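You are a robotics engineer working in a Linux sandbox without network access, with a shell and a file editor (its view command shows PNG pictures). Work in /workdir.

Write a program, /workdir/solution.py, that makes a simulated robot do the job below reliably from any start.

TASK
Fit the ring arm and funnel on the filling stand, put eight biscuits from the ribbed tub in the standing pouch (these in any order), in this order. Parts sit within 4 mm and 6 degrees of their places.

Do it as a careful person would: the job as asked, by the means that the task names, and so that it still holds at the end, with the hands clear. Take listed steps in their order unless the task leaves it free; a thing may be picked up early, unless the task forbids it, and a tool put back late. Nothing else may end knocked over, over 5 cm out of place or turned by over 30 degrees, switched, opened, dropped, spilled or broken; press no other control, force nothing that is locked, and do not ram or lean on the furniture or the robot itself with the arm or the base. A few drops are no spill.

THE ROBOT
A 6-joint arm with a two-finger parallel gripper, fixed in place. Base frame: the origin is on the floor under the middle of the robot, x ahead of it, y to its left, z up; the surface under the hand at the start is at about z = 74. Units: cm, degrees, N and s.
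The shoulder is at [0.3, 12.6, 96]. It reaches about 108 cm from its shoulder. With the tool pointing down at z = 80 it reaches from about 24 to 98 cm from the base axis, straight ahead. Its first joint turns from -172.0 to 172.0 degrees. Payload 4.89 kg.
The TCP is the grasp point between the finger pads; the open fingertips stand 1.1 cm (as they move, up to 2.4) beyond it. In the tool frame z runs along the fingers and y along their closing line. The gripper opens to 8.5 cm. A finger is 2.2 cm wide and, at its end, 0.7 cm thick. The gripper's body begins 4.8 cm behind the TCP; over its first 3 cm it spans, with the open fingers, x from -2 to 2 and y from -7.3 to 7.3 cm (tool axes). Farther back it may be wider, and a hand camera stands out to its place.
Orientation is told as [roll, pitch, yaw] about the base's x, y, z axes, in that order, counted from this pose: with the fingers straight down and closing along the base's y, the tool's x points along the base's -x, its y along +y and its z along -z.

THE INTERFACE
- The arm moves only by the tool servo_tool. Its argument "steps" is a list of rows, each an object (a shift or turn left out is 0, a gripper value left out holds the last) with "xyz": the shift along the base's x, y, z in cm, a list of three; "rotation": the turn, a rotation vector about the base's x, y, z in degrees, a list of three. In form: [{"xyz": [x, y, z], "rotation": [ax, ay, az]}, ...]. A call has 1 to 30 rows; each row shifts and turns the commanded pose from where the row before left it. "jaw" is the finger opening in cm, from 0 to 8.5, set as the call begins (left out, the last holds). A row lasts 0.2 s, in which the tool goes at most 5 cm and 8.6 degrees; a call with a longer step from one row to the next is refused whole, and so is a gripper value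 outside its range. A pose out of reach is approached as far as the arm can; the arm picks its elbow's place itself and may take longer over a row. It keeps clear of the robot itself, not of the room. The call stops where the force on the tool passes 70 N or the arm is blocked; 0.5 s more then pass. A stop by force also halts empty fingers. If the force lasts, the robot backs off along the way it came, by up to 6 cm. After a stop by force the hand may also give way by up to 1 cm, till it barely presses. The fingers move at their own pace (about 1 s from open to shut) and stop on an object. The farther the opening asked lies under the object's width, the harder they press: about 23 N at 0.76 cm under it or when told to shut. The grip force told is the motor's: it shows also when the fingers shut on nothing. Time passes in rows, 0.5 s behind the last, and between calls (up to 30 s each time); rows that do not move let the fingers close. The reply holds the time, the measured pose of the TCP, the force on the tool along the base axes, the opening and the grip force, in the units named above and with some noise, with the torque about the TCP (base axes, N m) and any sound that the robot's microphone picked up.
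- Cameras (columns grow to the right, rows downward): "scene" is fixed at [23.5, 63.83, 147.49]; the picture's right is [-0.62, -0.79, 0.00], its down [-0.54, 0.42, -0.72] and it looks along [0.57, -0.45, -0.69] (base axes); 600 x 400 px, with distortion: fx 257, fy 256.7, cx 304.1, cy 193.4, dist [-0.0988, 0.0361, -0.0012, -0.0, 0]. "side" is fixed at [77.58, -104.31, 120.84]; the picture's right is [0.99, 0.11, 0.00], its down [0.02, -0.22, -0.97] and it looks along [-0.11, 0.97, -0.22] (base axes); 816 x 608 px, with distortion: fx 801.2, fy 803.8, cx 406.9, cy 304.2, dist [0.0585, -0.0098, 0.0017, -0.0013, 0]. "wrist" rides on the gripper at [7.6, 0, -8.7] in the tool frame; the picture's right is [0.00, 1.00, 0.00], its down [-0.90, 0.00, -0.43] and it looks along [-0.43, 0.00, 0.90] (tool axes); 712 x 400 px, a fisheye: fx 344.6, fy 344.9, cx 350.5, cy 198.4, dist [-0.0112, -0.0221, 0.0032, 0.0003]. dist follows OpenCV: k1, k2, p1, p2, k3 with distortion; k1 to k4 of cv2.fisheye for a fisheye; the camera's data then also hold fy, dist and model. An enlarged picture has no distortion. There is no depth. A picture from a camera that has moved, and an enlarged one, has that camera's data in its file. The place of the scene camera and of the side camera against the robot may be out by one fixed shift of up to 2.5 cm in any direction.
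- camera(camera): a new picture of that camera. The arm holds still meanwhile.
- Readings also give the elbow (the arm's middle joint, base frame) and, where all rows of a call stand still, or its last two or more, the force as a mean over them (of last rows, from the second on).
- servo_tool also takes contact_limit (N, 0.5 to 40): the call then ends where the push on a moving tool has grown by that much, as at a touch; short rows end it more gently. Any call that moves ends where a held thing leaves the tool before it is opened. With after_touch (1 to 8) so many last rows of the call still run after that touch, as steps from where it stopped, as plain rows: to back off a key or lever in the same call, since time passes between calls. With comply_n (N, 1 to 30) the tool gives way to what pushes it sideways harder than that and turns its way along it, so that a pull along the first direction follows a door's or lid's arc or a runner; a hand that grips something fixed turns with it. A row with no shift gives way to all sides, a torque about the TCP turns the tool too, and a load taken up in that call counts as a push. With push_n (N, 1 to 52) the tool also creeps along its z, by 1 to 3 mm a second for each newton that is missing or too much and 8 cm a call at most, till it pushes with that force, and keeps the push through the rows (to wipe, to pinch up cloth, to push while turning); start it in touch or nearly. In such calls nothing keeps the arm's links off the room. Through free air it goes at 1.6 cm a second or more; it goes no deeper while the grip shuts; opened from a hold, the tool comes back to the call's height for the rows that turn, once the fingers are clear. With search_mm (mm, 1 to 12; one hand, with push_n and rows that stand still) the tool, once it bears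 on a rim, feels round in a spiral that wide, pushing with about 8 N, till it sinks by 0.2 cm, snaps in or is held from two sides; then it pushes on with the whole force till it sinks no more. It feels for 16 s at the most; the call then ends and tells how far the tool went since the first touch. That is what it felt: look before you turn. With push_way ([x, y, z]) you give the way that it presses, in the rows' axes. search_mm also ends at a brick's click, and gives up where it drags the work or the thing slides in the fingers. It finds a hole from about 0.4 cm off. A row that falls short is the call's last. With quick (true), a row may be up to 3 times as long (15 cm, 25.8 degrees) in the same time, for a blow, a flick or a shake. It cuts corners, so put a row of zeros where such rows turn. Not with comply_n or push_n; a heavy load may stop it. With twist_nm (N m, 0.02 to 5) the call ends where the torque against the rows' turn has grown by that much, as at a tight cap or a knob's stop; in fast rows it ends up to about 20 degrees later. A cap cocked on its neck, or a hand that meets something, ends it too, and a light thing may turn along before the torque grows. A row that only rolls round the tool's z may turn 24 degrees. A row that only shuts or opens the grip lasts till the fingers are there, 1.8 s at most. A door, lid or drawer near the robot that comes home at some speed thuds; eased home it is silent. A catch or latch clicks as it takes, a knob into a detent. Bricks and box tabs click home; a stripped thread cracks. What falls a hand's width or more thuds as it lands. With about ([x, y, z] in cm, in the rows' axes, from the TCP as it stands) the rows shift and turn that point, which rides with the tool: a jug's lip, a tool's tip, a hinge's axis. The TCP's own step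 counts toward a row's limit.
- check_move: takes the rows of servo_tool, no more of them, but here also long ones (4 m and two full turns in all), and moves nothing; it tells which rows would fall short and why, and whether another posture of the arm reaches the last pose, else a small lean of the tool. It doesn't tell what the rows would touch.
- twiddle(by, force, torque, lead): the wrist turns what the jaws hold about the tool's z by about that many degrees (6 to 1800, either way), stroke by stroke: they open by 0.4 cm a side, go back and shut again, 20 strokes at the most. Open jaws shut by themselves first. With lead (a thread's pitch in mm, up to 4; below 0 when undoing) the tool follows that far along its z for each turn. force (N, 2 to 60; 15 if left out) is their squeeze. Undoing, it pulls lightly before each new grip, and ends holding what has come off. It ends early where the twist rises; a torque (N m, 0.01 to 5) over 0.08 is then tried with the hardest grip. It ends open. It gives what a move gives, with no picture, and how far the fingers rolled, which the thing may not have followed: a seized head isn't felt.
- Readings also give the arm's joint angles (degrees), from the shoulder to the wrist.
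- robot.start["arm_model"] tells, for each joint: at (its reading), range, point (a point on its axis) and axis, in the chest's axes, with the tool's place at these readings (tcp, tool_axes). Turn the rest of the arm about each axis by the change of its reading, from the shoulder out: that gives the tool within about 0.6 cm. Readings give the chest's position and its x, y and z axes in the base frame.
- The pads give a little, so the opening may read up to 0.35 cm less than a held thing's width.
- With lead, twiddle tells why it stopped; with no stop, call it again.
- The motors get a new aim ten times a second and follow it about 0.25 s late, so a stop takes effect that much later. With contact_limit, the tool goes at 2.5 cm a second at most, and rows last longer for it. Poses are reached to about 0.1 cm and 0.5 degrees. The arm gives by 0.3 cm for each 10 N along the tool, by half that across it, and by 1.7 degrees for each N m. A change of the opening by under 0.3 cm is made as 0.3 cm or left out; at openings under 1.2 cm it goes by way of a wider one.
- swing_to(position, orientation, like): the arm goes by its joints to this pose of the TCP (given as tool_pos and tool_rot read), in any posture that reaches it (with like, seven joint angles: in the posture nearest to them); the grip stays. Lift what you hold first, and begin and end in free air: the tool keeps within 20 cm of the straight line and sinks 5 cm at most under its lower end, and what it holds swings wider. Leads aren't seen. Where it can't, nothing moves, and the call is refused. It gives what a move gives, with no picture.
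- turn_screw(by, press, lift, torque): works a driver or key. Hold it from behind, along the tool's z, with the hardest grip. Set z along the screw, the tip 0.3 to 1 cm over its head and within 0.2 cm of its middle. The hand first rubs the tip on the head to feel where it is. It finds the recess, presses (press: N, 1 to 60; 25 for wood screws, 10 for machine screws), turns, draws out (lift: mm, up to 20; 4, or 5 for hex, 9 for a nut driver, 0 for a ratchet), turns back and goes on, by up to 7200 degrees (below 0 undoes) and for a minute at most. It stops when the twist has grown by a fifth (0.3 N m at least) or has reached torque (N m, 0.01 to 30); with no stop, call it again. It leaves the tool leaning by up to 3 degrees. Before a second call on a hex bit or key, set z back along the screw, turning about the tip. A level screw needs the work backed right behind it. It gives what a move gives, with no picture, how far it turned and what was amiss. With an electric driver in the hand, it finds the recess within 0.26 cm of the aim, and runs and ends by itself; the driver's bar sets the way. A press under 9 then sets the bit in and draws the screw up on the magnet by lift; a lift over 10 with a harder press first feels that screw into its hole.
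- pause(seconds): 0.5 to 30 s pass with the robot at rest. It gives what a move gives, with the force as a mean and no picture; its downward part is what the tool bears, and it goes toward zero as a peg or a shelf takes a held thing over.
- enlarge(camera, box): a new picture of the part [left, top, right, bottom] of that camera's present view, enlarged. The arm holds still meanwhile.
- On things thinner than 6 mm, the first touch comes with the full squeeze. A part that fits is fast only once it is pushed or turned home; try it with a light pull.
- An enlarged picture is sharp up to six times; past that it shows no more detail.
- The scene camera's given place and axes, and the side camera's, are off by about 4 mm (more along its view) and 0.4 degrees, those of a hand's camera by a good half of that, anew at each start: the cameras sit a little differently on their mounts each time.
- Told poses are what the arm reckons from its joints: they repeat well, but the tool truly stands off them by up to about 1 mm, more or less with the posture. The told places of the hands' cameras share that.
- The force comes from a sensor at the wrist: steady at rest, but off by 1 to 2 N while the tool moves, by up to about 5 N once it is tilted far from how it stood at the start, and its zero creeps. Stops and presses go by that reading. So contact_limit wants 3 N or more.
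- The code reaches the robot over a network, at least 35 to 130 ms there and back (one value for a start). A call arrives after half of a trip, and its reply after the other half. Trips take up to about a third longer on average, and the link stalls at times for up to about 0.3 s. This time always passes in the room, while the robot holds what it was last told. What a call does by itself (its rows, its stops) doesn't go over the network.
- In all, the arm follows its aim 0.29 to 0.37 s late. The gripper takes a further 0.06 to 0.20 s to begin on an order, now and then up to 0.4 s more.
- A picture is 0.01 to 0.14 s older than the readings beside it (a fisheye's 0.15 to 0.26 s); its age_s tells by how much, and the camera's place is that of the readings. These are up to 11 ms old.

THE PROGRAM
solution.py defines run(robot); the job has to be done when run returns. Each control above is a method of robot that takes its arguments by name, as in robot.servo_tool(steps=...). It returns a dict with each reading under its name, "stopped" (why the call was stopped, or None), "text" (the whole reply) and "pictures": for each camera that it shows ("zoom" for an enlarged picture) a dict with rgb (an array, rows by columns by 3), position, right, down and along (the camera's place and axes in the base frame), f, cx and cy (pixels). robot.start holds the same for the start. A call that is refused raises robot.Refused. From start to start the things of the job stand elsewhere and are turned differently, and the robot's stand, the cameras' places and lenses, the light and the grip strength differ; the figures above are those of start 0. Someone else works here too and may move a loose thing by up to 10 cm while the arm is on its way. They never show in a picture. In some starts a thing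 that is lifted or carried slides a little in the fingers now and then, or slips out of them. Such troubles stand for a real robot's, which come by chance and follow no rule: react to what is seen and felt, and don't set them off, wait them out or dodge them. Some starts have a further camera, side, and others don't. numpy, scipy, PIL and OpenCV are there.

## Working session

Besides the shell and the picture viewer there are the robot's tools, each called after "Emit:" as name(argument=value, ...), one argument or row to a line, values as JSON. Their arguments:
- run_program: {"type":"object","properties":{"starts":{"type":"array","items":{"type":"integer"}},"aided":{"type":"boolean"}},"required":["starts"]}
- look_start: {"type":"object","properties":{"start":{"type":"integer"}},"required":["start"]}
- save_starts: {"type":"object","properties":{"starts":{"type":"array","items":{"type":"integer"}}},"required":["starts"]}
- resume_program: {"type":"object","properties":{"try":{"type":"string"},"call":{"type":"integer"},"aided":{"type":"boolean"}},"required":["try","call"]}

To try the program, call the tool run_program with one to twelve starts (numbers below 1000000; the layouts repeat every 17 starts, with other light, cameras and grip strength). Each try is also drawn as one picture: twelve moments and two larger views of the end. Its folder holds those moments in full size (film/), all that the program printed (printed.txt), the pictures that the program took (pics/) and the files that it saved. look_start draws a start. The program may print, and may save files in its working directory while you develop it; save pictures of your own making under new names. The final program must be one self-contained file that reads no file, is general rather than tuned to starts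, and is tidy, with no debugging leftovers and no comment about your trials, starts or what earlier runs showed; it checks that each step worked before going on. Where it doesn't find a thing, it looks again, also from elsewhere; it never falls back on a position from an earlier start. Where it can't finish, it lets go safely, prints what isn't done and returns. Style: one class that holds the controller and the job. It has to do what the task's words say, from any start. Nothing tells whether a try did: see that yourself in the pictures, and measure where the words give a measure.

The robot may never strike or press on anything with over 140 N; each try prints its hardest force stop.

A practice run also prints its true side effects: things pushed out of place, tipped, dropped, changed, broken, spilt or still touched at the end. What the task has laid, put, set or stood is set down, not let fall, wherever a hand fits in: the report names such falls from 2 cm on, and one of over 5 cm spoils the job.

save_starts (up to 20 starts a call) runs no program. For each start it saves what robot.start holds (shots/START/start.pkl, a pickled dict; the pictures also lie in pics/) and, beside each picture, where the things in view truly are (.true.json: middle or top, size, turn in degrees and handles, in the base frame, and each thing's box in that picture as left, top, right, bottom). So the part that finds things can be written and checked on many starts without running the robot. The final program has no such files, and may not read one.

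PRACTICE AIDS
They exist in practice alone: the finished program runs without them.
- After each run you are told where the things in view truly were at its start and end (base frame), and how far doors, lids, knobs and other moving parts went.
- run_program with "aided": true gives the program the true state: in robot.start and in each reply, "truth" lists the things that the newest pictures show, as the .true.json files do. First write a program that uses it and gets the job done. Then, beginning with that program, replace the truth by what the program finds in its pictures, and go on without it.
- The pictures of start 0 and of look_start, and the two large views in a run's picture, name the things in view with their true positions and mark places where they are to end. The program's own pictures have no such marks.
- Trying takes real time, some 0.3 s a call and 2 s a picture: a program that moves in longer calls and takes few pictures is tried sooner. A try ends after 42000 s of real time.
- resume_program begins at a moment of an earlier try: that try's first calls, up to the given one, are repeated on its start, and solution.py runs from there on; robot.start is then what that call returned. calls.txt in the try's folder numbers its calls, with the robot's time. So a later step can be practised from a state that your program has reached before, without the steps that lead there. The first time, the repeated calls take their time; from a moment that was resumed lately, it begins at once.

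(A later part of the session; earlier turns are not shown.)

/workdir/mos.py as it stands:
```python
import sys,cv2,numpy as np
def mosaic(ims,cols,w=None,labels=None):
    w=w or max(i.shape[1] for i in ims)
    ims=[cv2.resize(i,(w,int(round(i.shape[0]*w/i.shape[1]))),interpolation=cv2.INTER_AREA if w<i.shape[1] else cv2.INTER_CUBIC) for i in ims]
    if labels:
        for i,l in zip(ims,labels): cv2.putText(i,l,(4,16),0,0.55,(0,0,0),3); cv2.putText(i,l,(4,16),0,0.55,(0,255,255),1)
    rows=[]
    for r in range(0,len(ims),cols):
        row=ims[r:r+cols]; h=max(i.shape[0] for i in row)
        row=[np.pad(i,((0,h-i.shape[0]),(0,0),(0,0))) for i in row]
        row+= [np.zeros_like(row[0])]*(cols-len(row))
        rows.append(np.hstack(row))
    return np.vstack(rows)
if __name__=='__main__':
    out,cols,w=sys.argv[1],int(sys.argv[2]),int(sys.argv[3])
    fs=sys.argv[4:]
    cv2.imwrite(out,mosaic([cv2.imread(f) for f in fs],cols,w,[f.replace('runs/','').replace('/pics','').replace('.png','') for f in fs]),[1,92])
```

Emit:
run_program(
  starts=[128,129,130,131,132,133,134,135,136,137,138,139],
)

```text
start 128: the program ran to its end; ended at 738 s after 377 calls; force stops 0; side effects: none; picture: runs/115_start128/film.png
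truly, at the start (base frame, cm): ring arm middle [48.1, 22.4, 75.9], turned 77.0 degrees; wide funnel middle [67.7, 45.8, 78.3], turned -106.0 degrees; biscuit middle [88.4, -1.7, 76.3], turned -46.0 degrees; standing pouch middle [67.9, 19.8, 82.0]; biscuit middle [81.0, 0.5, 76.3], turned -46.0 degrees; biscuit middle [89.8, 8.5, 76.4], turned -45.0 degrees; biscuit middle [86.3, 6.4, 76.3], turned -56.0 degrees; biscuit middle [91.4, 1.1, 76.3], turned -46.0 degrees; biscuit middle [85.0, -3.9, 76.3], turned -57.0 degrees; biscuit middle [84.0, 3.0, 76.4], turned -45.0 degrees; biscuit middle [93.8, 4.3, 76.3], turned -57.0 degrees; ring rest middle [48.0, 26.9, 75.0], turned -51.0 degrees
truly, at the end (base frame, cm): ring arm middle [69.7, 21.7, 95.2], turned -45.0 degrees; wide funnel middle [67.7, 19.8, 95.2], turned -106.0 degrees; biscuit middle [68.3, 20.4, 75.8], turned -29.0 degrees; standing pouch middle [68.4, 20.7, 82.1]; biscuit middle [71.1, 19.0, 76.6], turned 48.0 degrees; biscuit middle [69.9, 18.8, 75.2], turned -23.0 degrees; biscuit middle [66.2, 22.1, 75.2], turned -143.0 degrees; biscuit middle [68.5, 20.2, 76.5], turned -49.0 degrees; biscuit middle [69.6, 22.3, 77.0], turned -27.0 degrees; biscuit middle [68.0, 20.2, 77.2], turned -39.0 degrees; biscuit middle [65.7, 22.4, 76.6], turned -25.0 degrees
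truly, parts that move: light switch rocker turns from -7 (shut) to 7 (open) degrees: 7 at the start, 7 to 7 on the way, 7 at the end
Done.

start 129: the program ran to its end; ended at 738 s after 377 calls; force stops 0; side effects: none; picture: runs/115_start129/film.png
truly, at the start (base frame, cm): ring arm middle [47.4, 27.9, 76.4], turned -53.0 degrees; wide funnel middle [69.7, 42.9, 78.3], turned 146.0 degrees; biscuit middle [80.8, -9.8, 76.3], turned -55.0 degrees; standing pouch middle [71.4, 16.3, 82.0]; biscuit middle [87.0, -4.6, 76.3], turned -44.0 degrees; biscuit middle [85.2, 2.8, 76.4], turned -43.0 degrees; biscuit middle [79.5, -2.9, 76.4], turned -43.0 degrees; biscuit middle [89.2, -1.3, 76.3], turned -55.0 degrees; biscuit middle [81.7, 0.6, 76.3], turned -54.0 degrees; biscuit middle [76.6, -5.6, 76.3], turned -44.0 degrees; biscuit middle [84.1, -7.4, 76.3], turned -44.0 degrees
truly, at the end (base frame, cm): ring arm middle [73.3, 18.1, 95.2], turned -45.0 degrees; wide funnel middle [71.4, 16.3, 95.2], turned 147.0 degrees; biscuit middle [73.2, 18.0, 77.0], turned -35.0 degrees; standing pouch middle [71.6, 16.5, 82.1]; biscuit middle [73.3, 15.8, 75.1], turned 40.0 degrees; biscuit middle [69.9, 17.2, 75.2], turned -75.0 degrees; biscuit middle [72.8, 14.8, 75.7], turned 9.0 degrees; biscuit middle [70.3, 17.2, 76.0], turned 5.0 degrees; biscuit middle [73.8, 14.6, 76.4], turned 9.0 degrees; biscuit middle [69.1, 18.2, 76.2], turned -54.0 degrees; biscuit middle [69.2, 18.4, 76.9], turned -59.0 degrees
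Done.

start 130: the program ran to its end; ended at 736 s after 380 calls; force stops 0; side effects: none; picture: runs/115_start130/film.png
truly, at the start (base frame, cm): ring arm middle [50.3, 33.8, 76.4], turned -13.0 degrees; wide funnel middle [65.3, 50.9, 78.3], turned -144.0 degrees; biscuit middle [83.8, 9.1, 76.3], turned -69.0 degrees; standing pouch middle [71.4, 23.3, 82.0]; biscuit middle [87.7, 10.4, 76.4], turned -59.0 degrees; biscuit middle [84.0, 0.8, 76.3], turned -59.0 degrees; biscuit middle [90.6, 5.3, 76.3], turned -70.0 degrees; biscuit middle [77.3, 4.6, 76.3], turned -59.0 degrees; biscuit middle [80.2, -0.6, 76.3], turned -70.0 degrees; biscuit middle [87.5, 2.8, 76.3], turned -59.0 degrees; biscuit middle [80.8, 6.4, 76.4], turned -59.0 degrees
truly, at the end (base frame, cm): ring arm middle [73.2, 25.2, 95.2], turned -45.0 degrees; wide funnel middle [71.5, 23.3, 95.2], turned -146.0 degrees; biscuit middle [72.9, 24.1, 76.7], turned -54.0 degrees; standing pouch middle [71.4, 24.2, 82.1]; biscuit middle [70.9, 25.5, 76.4], turned -91.0 degrees; biscuit middle [69.7, 25.5, 76.1], turned -44.0 degrees; biscuit middle [74.1, 23.2, 76.6], turned -34.0 degrees; biscuit middle [70.9, 23.6, 75.8], turned -49.0 degrees; biscuit middle [70.8, 25.6, 77.3], turned -53.0 degrees; biscuit middle [68.7, 25.6, 75.3], turned -54.0 degrees; biscuit middle [71.7, 22.8, 75.3], turned -57.0 degrees
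truly, parts that move: light switch rocker turns from -7 (shut) to 7 (open) degrees: 7 at the start, 7 to 7 on the way, 7 at the end
Done.

start 131: the program ran to its end; ended at 755 s after 385 calls; force stops 0; side effects: none; picture: runs/115_start131/film.png
truly, at the start (base frame, cm): ring arm middle [48.3, 25.9, 76.5], turned 94.0 degrees; wide funnel middle [66.9, 46.8, 78.3], turned 155.0 degrees; biscuit middle [84.8, 0.6, 76.4], turned -59.0 degrees; standing pouch middle [71.4, 16.3, 82.0]; biscuit middle [81.3, -1.2, 76.3], turned -59.0 degrees; biscuit middle [84.1, -6.4, 76.3], turned -70.0 degrees; biscuit middle [94.6, -0.5, 76.3], turned -70.0 degrees; biscuit middle [91.8, 4.5, 76.4], turned -59.0 degrees; biscuit middle [91.5, -3.1, 76.3], turned -59.0 degrees; biscuit middle [88.0, -5.1, 76.3], turned -59.0 degrees; biscuit middle [87.8, 3.3, 76.3], turned -70.0 degrees
truly, at the end (base frame, cm): ring arm middle [73.3, 18.1, 95.2], turned -45.0 degrees; wide funnel middle [71.6, 16.2, 95.2], turned 154.0 degrees; biscuit middle [72.0, 19.1, 77.1], turned -17.0 degrees; standing pouch middle [71.2, 16.9, 82.1]; biscuit middle [73.6, 15.6, 76.5], turned -31.0 degrees; biscuit middle [72.5, 17.4, 76.9], turned 6.0 degrees; biscuit middle [72.4, 18.2, 76.8], turned -14.0 degrees; biscuit middle [73.1, 16.6, 76.6], turned 22.0 degrees; biscuit middle [72.9, 14.6, 76.4], turned -2.0 degrees; biscuit middle [69.5, 18.2, 76.2], turned 162.0 degrees; biscuit middle [68.4, 18.8, 76.2], turned -155.0 degrees
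truly, parts that move: light switch rocker turns from -7 (shut) to 7 (open) degrees: 7 at the start, 7 to 7 on the way, 7 at the end
Done.

start 132: the program ran to its end; ended at 727 s after 385 calls; force stops 0; side effects: none; picture: runs/115_start132/film.png
truly, at the start (base frame, cm): ring arm middle [49.5, 20.6, 76.4], turned -27.0 degrees; wide funnel middle [71.5, 45.6, 78.3], turned 56.0 degrees; biscuit middle [80.5, -6.8, 76.3], turned -64.0 degrees; standing pouch middle [71.4, 16.3, 82.0]; biscuit middle [83.1, 3.3, 76.3], turned -64.0 degrees; biscuit middle [86.9, 4.9, 76.4], turned -53.0 degrees; biscuit middle [90.3, 0.2, 76.3], turned -64.0 degrees; biscuit middle [87.5, -2.7, 76.3], turned -53.0 degrees; biscuit middle [84.2, -5.0, 76.3], turned -53.0 degrees; biscuit middle [80.4, 0.3, 76.4], turned -53.0 degrees; biscuit middle [77.1, -1.9, 76.3], turned -53.0 degrees
truly, at the end (base frame, cm): ring arm middle [73.3, 18.1, 95.2], turned -45.0 degrees; wide funnel middle [71.5, 16.2, 95.2], turned 56.0 degrees; biscuit middle [72.8, 18.4, 77.0], turned -31.0 degrees; standing pouch middle [71.5, 16.7, 82.1]; biscuit middle [69.9, 18.2, 75.2], turned -117.0 degrees; biscuit middle [73.2, 15.7, 75.2], turned 33.0 degrees; biscuit middle [74.2, 14.9, 76.6], turned 3.0 degrees; biscuit middle [70.2, 17.3, 77.0], turned 30.0 degrees; biscuit middle [69.0, 18.4, 76.1], turned 161.0 degrees; biscuit middle [72.3, 16.3, 75.8], turned -95.0 degrees; biscuit middle [71.6, 16.3, 76.5], turned -38.0 degrees
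truly, parts that move: light switch rocker turns from -7 (shut) to 7 (open) degrees: 7 at the start, 7 to 7 on the way, 7 at the end
Done.

start 133: the program ran to its end; ended at 733 s after 384 calls; force stops 0; side effects: none; picture: runs/115_start133/film.png
truly, at the start (base frame, cm): ring arm middle [46.0, 31.2, 75.8], turned 51.0 degrees; wide funnel middle [63.9, 41.2, 78.3], turned -141.0 degrees; biscuit middle [87.1, 6.5, 76.3], turned -70.0 degrees; standing pouch middle [67.9, 19.8, 82.0]; biscuit middle [90.8, 0.1, 76.3], turned -59.0 degrees; biscuit middle [87.3, -1.9, 76.3], turned -59.0 degrees; biscuit middle [93.9, 2.7, 76.3], turned -70.0 degrees; biscuit middle [91.1, 7.7, 76.4], turned -59.0 degrees; biscuit middle [80.6, 2.0, 76.3], turned -59.0 degrees; biscuit middle [83.5, -3.2, 76.3], turned -70.0 degrees; biscuit middle [84.1, 3.8, 76.4], turned -59.0 degrees; ring rest middle [47.0, 26.0, 75.0], turned -43.0 degrees
truly, at the end (base frame, cm): ring arm middle [69.7, 21.6, 95.2], turned -45.0 degrees; wide funnel middle [68.0, 19.7, 95.2], turned -144.0 degrees; biscuit middle [69.7, 22.1, 76.9], turned -29.0 degrees; standing pouch middle [68.2, 20.7, 81.9]; biscuit middle [69.8, 19.1, 75.9], turned -21.0 degrees; biscuit middle [70.7, 19.1, 76.3], turned 15.0 degrees; biscuit middle [68.0, 22.2, 76.4], turned 13.0 degrees; biscuit middle [68.7, 19.5, 75.7], turned -52.0 degrees; biscuit middle [66.2, 21.9, 76.1], turned -115.0 degrees; biscuit middle [66.6, 21.1, 75.2], turned 5.0 degrees; biscuit middle [71.4, 19.2, 76.9], turned -33.0 degrees
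truly, parts that move: light switch rocker turns from -7 (shut) to 7 (open) degrees: 7 at the start, 7 to 7 on the way, 7 at the end
Done.

start 134: the program ran to its end; ended at 729 s after 388 calls; force stops 0; side effects: none; picture: runs/115_start134/film.png
truly, at the start (base frame, cm): ring arm middle [30.9, 31.7, 75.5], turned -101.0 degrees; wide funnel middle [59.6, 45.0, 78.3], turned -55.0 degrees; biscuit middle [86.0, 5.1, 76.3], turned -66.0 degrees; standing pouch middle [60.8, 19.8, 82.0]; biscuit middle [76.0, -1.7, 76.3], turned -66.0 degrees; biscuit middle [78.9, 8.3, 76.3], turned -65.0 degrees; biscuit middle [79.8, 0.0, 76.3], turned -55.0 degrees; biscuit middle [83.1, 2.2, 76.3], turned -55.0 degrees; biscuit middle [72.7, 3.2, 76.3], turned -55.0 degrees; biscuit middle [82.7, 9.8, 76.4], turned -54.0 degrees; biscuit middle [76.1, 5.3, 76.4], turned -54.0 degrees; ring rest middle [40.0, 28.5, 75.0], turned -29.0 degrees
truly, at the end (base frame, cm): ring arm middle [62.7, 21.6, 95.2], turned -45.0 degrees; wide funnel middle [60.9, 19.7, 95.2], turned -56.0 degrees; biscuit middle [61.7, 22.3, 77.2], turned -31.0 degrees; standing pouch middle [60.7, 20.0, 82.0]; biscuit middle [58.7, 21.8, 75.3], turned -75.0 degrees; biscuit middle [61.3, 18.6, 75.2], turned -32.0 degrees; biscuit middle [62.2, 20.3, 76.2], turned -30.0 degrees; biscuit middle [61.8, 21.3, 76.7], turned -58.0 degrees; biscuit middle [64.1, 18.2, 77.0], turned 30.0 degrees; biscuit middle [58.5, 22.1, 76.3], turned -4.0 degrees; biscuit middle [62.2, 19.3, 75.9], turned -67.0 degrees
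truly, parts that move: light switch rocker turns from -7 (shut) to 7 (open) degrees: 7 at the start, 7 to 7 on the way, 7 at the end
Done.

start 135: the program ran to its end; ended at 729 s after 382 calls; force stops 0; side effects: none; picture: runs/115_start135/film.png
truly, at the start (base frame, cm): ring arm middle [41.3, 26.2, 76.4], turned -47.0 degrees; wide funnel middle [59.0, 44.2, 78.3], turned -21.0 degrees; biscuit middle [81.4, -3.8, 76.3], turned -53.0 degrees; standing pouch middle [64.3, 16.3, 82.0]; biscuit middle [80.9, 3.7, 76.4], turned -53.0 degrees; biscuit middle [74.5, -8.0, 76.3], turned -64.0 degrees; biscuit middle [77.1, 2.1, 76.3], turned -64.0 degrees; biscuit middle [74.4, -0.9, 76.4], turned -53.0 degrees; biscuit middle [71.1, -3.1, 76.3], turned -53.0 degrees; biscuit middle [84.2, -1.0, 76.3], turned -64.0 degrees; biscuit middle [78.2, -6.2, 76.3], turned -53.0 degrees; ribbed tub middle [78.0, -2.1, 75.1], turned -54.0 degrees
truly, at the end (base frame, cm): ring arm middle [66.1, 18.1, 95.2], turned -45.0 degrees; wide funnel middle [64.3, 16.3, 95.2], turned -22.0 degrees; biscuit middle [65.0, 19.0, 77.1], turned -24.0 degrees; standing pouch middle [64.1, 16.7, 82.1]; biscuit middle [66.2, 17.4, 76.7], turned -113.0 degrees; biscuit middle [63.1, 18.9, 76.9], turned -17.0 degrees; biscuit middle [62.0, 18.0, 76.3], turned 23.0 degrees; biscuit middle [66.7, 15.2, 75.9], turned -25.0 degrees; biscuit middle [65.5, 15.5, 76.3], turned -22.0 degrees; biscuit middle [65.0, 14.1, 76.8], turned -1.0 degrees; biscuit middle [63.7, 15.5, 76.4], turned -82.0 degrees
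truly, parts that move: light switch rocker turns from -7 (shut) to 7 (open) degrees: 7 at the start, 7 to 7 on the way, 7 at the end
Done.

start 136: the program ran to its end; ended at 744 s after 379 calls; force stops 0; side effects: none; picture: runs/115_start136/film.png
truly, at the start (base frame, cm): ring arm middle [45.0, 25.7, 75.9], turned 36.0 degrees; wide funnel middle [66.8, 44.3, 78.3], turned -45.0 degrees; biscuit middle [84.8, -2.7, 76.4], turned -83.0 degrees; standing pouch middle [67.9, 12.7, 82.0]; biscuit middle [81.5, -9.6, 76.3], turned -83.0 degrees; biscuit middle [76.8, -3.5, 76.4], turned -83.0 degrees; biscuit middle [85.3, -8.5, 76.3], turned -94.0 degrees; biscuit middle [77.5, -10.0, 76.3], turned -83.0 degrees; biscuit middle [73.4, -9.7, 76.3], turned -94.0 degrees; biscuit middle [80.7, -2.2, 76.3], turned -93.0 degrees; biscuit middle [72.8, -3.7, 76.3], turned -83.0 degrees
truly, at the end (base frame, cm): ring arm middle [69.7, 14.5, 95.2], turned -45.0 degrees; wide funnel middle [67.9, 12.8, 95.2], turned -46.0 degrees; biscuit middle [68.9, 15.5, 76.9], turned -24.0 degrees; standing pouch middle [68.3, 13.8, 82.1]; biscuit middle [69.2, 12.7, 75.8], turned 45.0 degrees; biscuit middle [66.3, 14.3, 75.7], turned -59.0 degrees; biscuit middle [65.5, 15.3, 76.1], turned -59.0 degrees; biscuit middle [69.0, 13.1, 76.4], turned -40.0 degrees; biscuit middle [69.6, 11.8, 75.4], turned 18.0 degrees; biscuit middle [68.7, 13.1, 77.1], turned 20.0 degrees; biscuit middle [71.8, 12.5, 76.8], turned -80.0 degrees
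truly, parts that move: light switch rocker turns from -7 (shut) to 7 (open) degrees: 7 at the start, 7 to 7 on the way, 7 at the end
Done.

start 137: the program ran to its end; ended at 735 s after 386 calls; force stops 0; side effects: none; picture: runs/115_start137/film.png
truly, at the start (base frame, cm): ring arm middle [50.4, 25.6, 76.0], turned -164.0 degrees; wide funnel middle [67.1, 43.2, 78.3], turned 83.0 degrees; biscuit middle [85.5, 2.5, 76.3], turned -37.0 degrees; standing pouch middle [75.0, 19.8, 82.0]; biscuit middle [82.4, -4.9, 76.3], turned -27.0 degrees; biscuit middle [93.2, 2.9, 76.3], turned -38.0 degrees; biscuit middle [92.0, -0.9, 76.3], turned -27.0 degrees; biscuit middle [88.1, 5.6, 76.4], turned -26.0 degrees; biscuit middle [90.1, -4.5, 76.3], turned -27.0 degrees; biscuit middle [84.4, -1.5, 76.4], turned -26.0 degrees; biscuit middle [87.6, -7.7, 76.3], turned -38.0 degrees
truly, at the end (base frame, cm): ring arm middle [76.8, 21.6, 95.2], turned -45.0 degrees; wide funnel middle [75.1, 19.8, 95.2], turned 80.0 degrees; biscuit middle [76.2, 23.8, 77.0], turned -17.0 degrees; standing pouch middle [75.4, 21.4, 81.9]; biscuit middle [77.1, 22.6, 76.8], turned -77.0 degrees; biscuit middle [78.2, 21.1, 76.5], turned -54.0 degrees; biscuit middle [74.8, 20.5, 76.0], turned -40.0 degrees; biscuit middle [72.9, 22.4, 76.1], turned -51.0 degrees; biscuit middle [74.8, 22.8, 76.6], turned -80.0 degrees; biscuit middle [78.1, 20.2, 76.5], turned 59.0 degrees; biscuit middle [78.2, 19.3, 76.5], turned 28.0 degrees
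truly, parts that move: light switch rocker turns from -7 (shut) to 7 (open) degrees: 7 at the start, 7 to 7 on the way, 7 at the end
Trouble (put the pouch back): the pouch is not under the funnel
Done.

start 138: the program ran to its end; ended at 743 s after 372 calls; force stops 0; side effects: none; picture: runs/115_start138/film.png
truly, at the start (base frame, cm): ring arm middle [40.7, 34.3, 75.9], turned -129.0 degrees; wide funnel middle [63.1, 43.6, 78.3], turned 98.0 degrees; biscuit middle [79.4, 0.1, 76.3], turned -41.0 degrees; standing pouch middle [64.3, 16.3, 82.0]; biscuit middle [73.2, -10.2, 76.3], turned -41.0 degrees; biscuit middle [70.4, -3.8, 76.4], turned -29.0 degrees; biscuit middle [74.5, 3.1, 76.4], turned -29.0 degrees; biscuit middle [75.9, -7.1, 76.3], turned -30.0 degrees; biscuit middle [71.7, 0.1, 76.3], turned -40.0 degrees; biscuit middle [68.2, -7.1, 76.3], turned -30.0 degrees; biscuit middle [78.0, -3.6, 76.3], turned -30.0 degrees
truly, at the end (base frame, cm): ring arm middle [66.1, 18.1, 95.2], turned -45.0 degrees; wide funnel middle [64.3, 16.4, 95.2], turned 101.0 degrees; biscuit middle [66.0, 18.3, 76.9], turned -36.0 degrees; standing pouch middle [64.4, 16.9, 82.1]; biscuit middle [66.2, 15.3, 75.1], turned -32.0 degrees; biscuit middle [62.8, 17.4, 75.9], turned 5.0 degrees; biscuit middle [62.0, 18.1, 75.2], turned -44.0 degrees; biscuit middle [64.8, 16.7, 75.9], turned -100.0 degrees; biscuit middle [64.3, 16.5, 76.7], turned -139.0 degrees; biscuit middle [66.9, 15.1, 76.3], turned -17.0 degrees; biscuit middle [61.5, 19.8, 76.9], turned -10.0 degrees
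truly, parts that move: light switch rocker turns from -7 (shut) to 7 (open) degrees: 7 at the start, 7 to 7 on the way, 7 at the end
Done.

start 139: the program ran to its end; ended at 709 s after 360 calls; force stops 0; side effects: none; picture: runs/115_start139/film.png
truly, at the start (base frame, cm): ring arm middle [46.0, 17.3, 75.8], turned 14.0 degrees; wide funnel middle [70.1, 35.6, 78.3], turned -157.0 degrees; biscuit middle [80.2, -12.0, 76.4], turned -21.0 degrees; standing pouch middle [71.4, 9.2, 82.0]; biscuit middle [80.9, -8.0, 76.3], turned -32.0 degrees; biscuit middle [87.8, -10.8, 76.3], turned -21.0 degrees; biscuit middle [84.0, -17.9, 76.3], turned -32.0 degrees; biscuit middle [88.6, -6.9, 76.3], turned -32.0 degrees; biscuit middle [86.2, -14.5, 76.3], turned -21.0 degrees; biscuit middle [83.3, -4.6, 76.4], turned -21.0 degrees; biscuit middle [78.6, -15.6, 76.3], turned -21.0 degrees
truly, at the end (base frame, cm): ring arm middle [73.3, 11.0, 95.2], turned -45.0 degrees; wide funnel middle [71.5, 9.1, 95.2], turned -157.0 degrees; biscuit middle [72.3, 11.2, 76.9], turned -35.0 degrees; standing pouch middle [70.9, 9.5, 82.0]; biscuit middle [72.9, 9.4, 76.3], turned 69.0 degrees; biscuit middle [70.5, 11.5, 76.6], turned -33.0 degrees; biscuit middle [68.3, 11.6, 76.2], turned -87.0 degrees; biscuit middle [73.5, 7.5, 76.2], turned 38.0 degrees; biscuit middle [72.0, 7.6, 76.1], turned -57.0 degrees; biscuit middle [70.0, 8.9, 75.9], turned -85.0 degrees; biscuit middle [70.3, 8.8, 75.1], turned 42.0 degrees; ring rest middle [51.9, 16.6, 75.0], turned -40.0 degrees
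truly, parts that move: light switch rocker turns from -7 (shut) to 7 (open) degrees: 7 at the start, 7 to 7 on the way, 7 at the end
Done.
```

View /workdir/runs/115_start137/film.png

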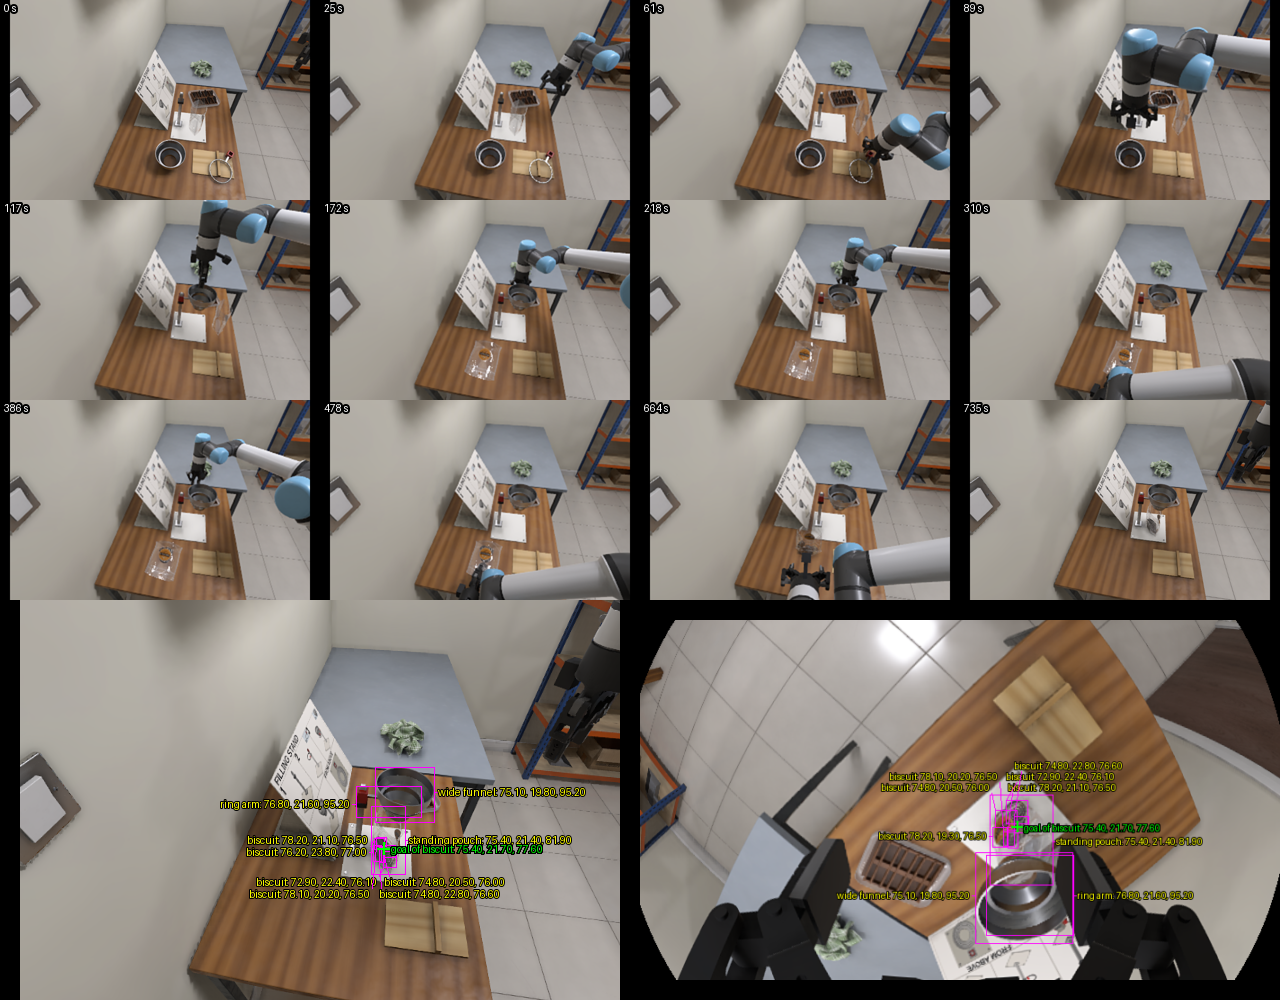

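```bash
cd /workdir && cmp solution.py final_115.py && echo same; for s in $(seq 128 139); do echo "== $s: $(tr '\n' '|' < runs/115_start$s/printed.txt | cut -c1-200)"; grep -ic "left the tool\|thud" runs/115_start$s/calls.txt; done; ls runs/115_start137; sed -n 1,6p runs/115_start137/calls.txt | cut -c1-200
```

```text
same
== 128: Done.|
0
== 129: Done.|
0
== 130: Done.|
0
== 131: Done.|
0
== 132: Done.|
0
== 133: Done.|
0
== 134: Done.|
0
== 135: Done.|
0
== 136: Done.|
0
== 137: Trouble (put the pouch back): the pouch is not under the funnel|Done.|
0
== 138: Done.|
0
== 139: Done.|
0
calls.txt
film
film.png
pics
printed.txt
solution.py
1 2.3 s servo_tool
2 3.3 s pause
3 3.4 s camera
4 5.6 s servo_tool
5 6.6 s pause
6 6.7 s enlarge
```

```bash
cd /workdir && cmp solution.py final_115.py && cmp solution.py runs/115_start139/solution.py && echo "solution.py is the tested file"; ls runs/115_start137/pics | grep png | tail -14; tail -45 runs/115_start137/calls.txt | tr '\n' ';'
```

```text
solution.py is the tested file
384_wrist.png
387_wrist.png
390_zoom.png
393_zoom.png
397_zoom.png
400_zoom.png
411_zoom.png
414_zoom.png
419_zoom.png
422_zoom.png
425_zoom.png
428_zoom.png
431_zoom.png
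434_zoom.png
342 654.2 s pause;343 654.2 s enlarge;344 657.0 s servo_tool;345 658.1 s pause;346 658.1 s enlarge;347 663.7 s servo_tool;348 664.8 s pause;349 664.8 s enlarge;350 667.4 s servo_tool;351 668.4 s pause;352 668.5 s enlarge;353 674.0 s servo_tool;354 675.9 s servo_tool;355 678.1 s servo_tool;356 684.8 s servo_tool;357 690.5 s servo_tool;358 692.5 s servo_tool;359 694.6 s servo_tool;360 699.5 s servo_tool;361 700.5 s pause;362 700.6 s enlarge;363 703.2 s servo_tool;364 704.4 s pause;365 704.5 s enlarge;366 705.5 s servo_tool;367 706.7 s servo_tool;368 711.0 s servo_tool;369 712.1 s pause;370 712.1 s enlarge;371 713.5 s servo_tool;372 714.6 s pause;373 714.7 s enlarge;374 718.7 s servo_tool;375 719.7 s pause;376 719.8 s enlarge;377 722.8 s servo_tool;378 723.9 s pause;379 723.9 s enlarge;380 727.5 s servo_tool;381 728.6 s pause;382 728.6 s enlarge;383 731.9 s servo_tool;384 733.0 s pause;385 733.0 s enlarge;386 735.4 s servo_tool;
```

```bash
cd /workdir && p=runs/115_start137/pics && python3 mos.py m137.jpg 4 380 $p/411_zoom.png $p/414_zoom.png $p/419_zoom.png $p/422_zoom.png && ls -la m137.jpg && cmp solution.py final_115.py && echo same
```

```text
-rw-r--r-- 1 agent agent 110852 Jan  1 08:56 m137.jpg
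same
```

View /workdir/m137.jpg

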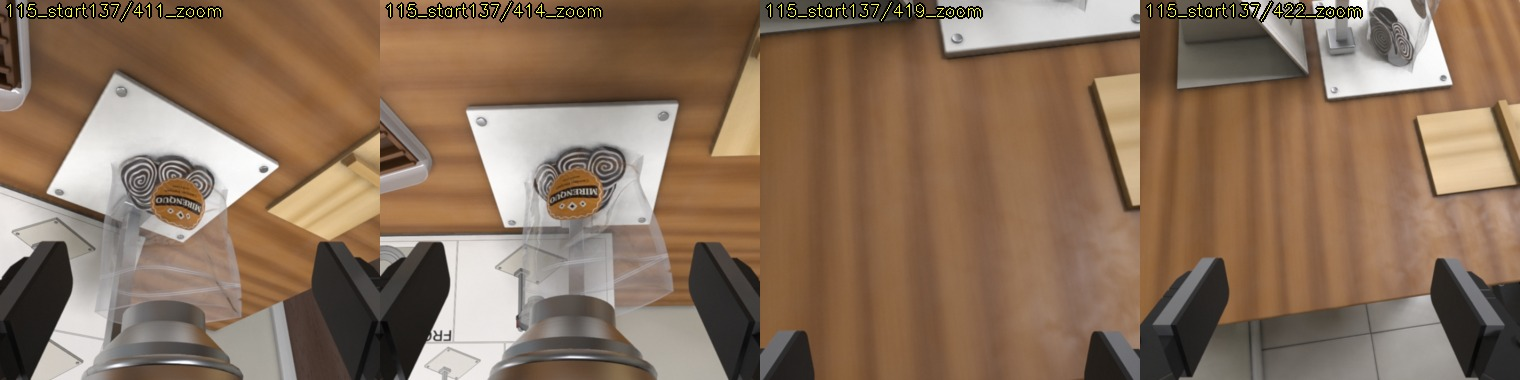

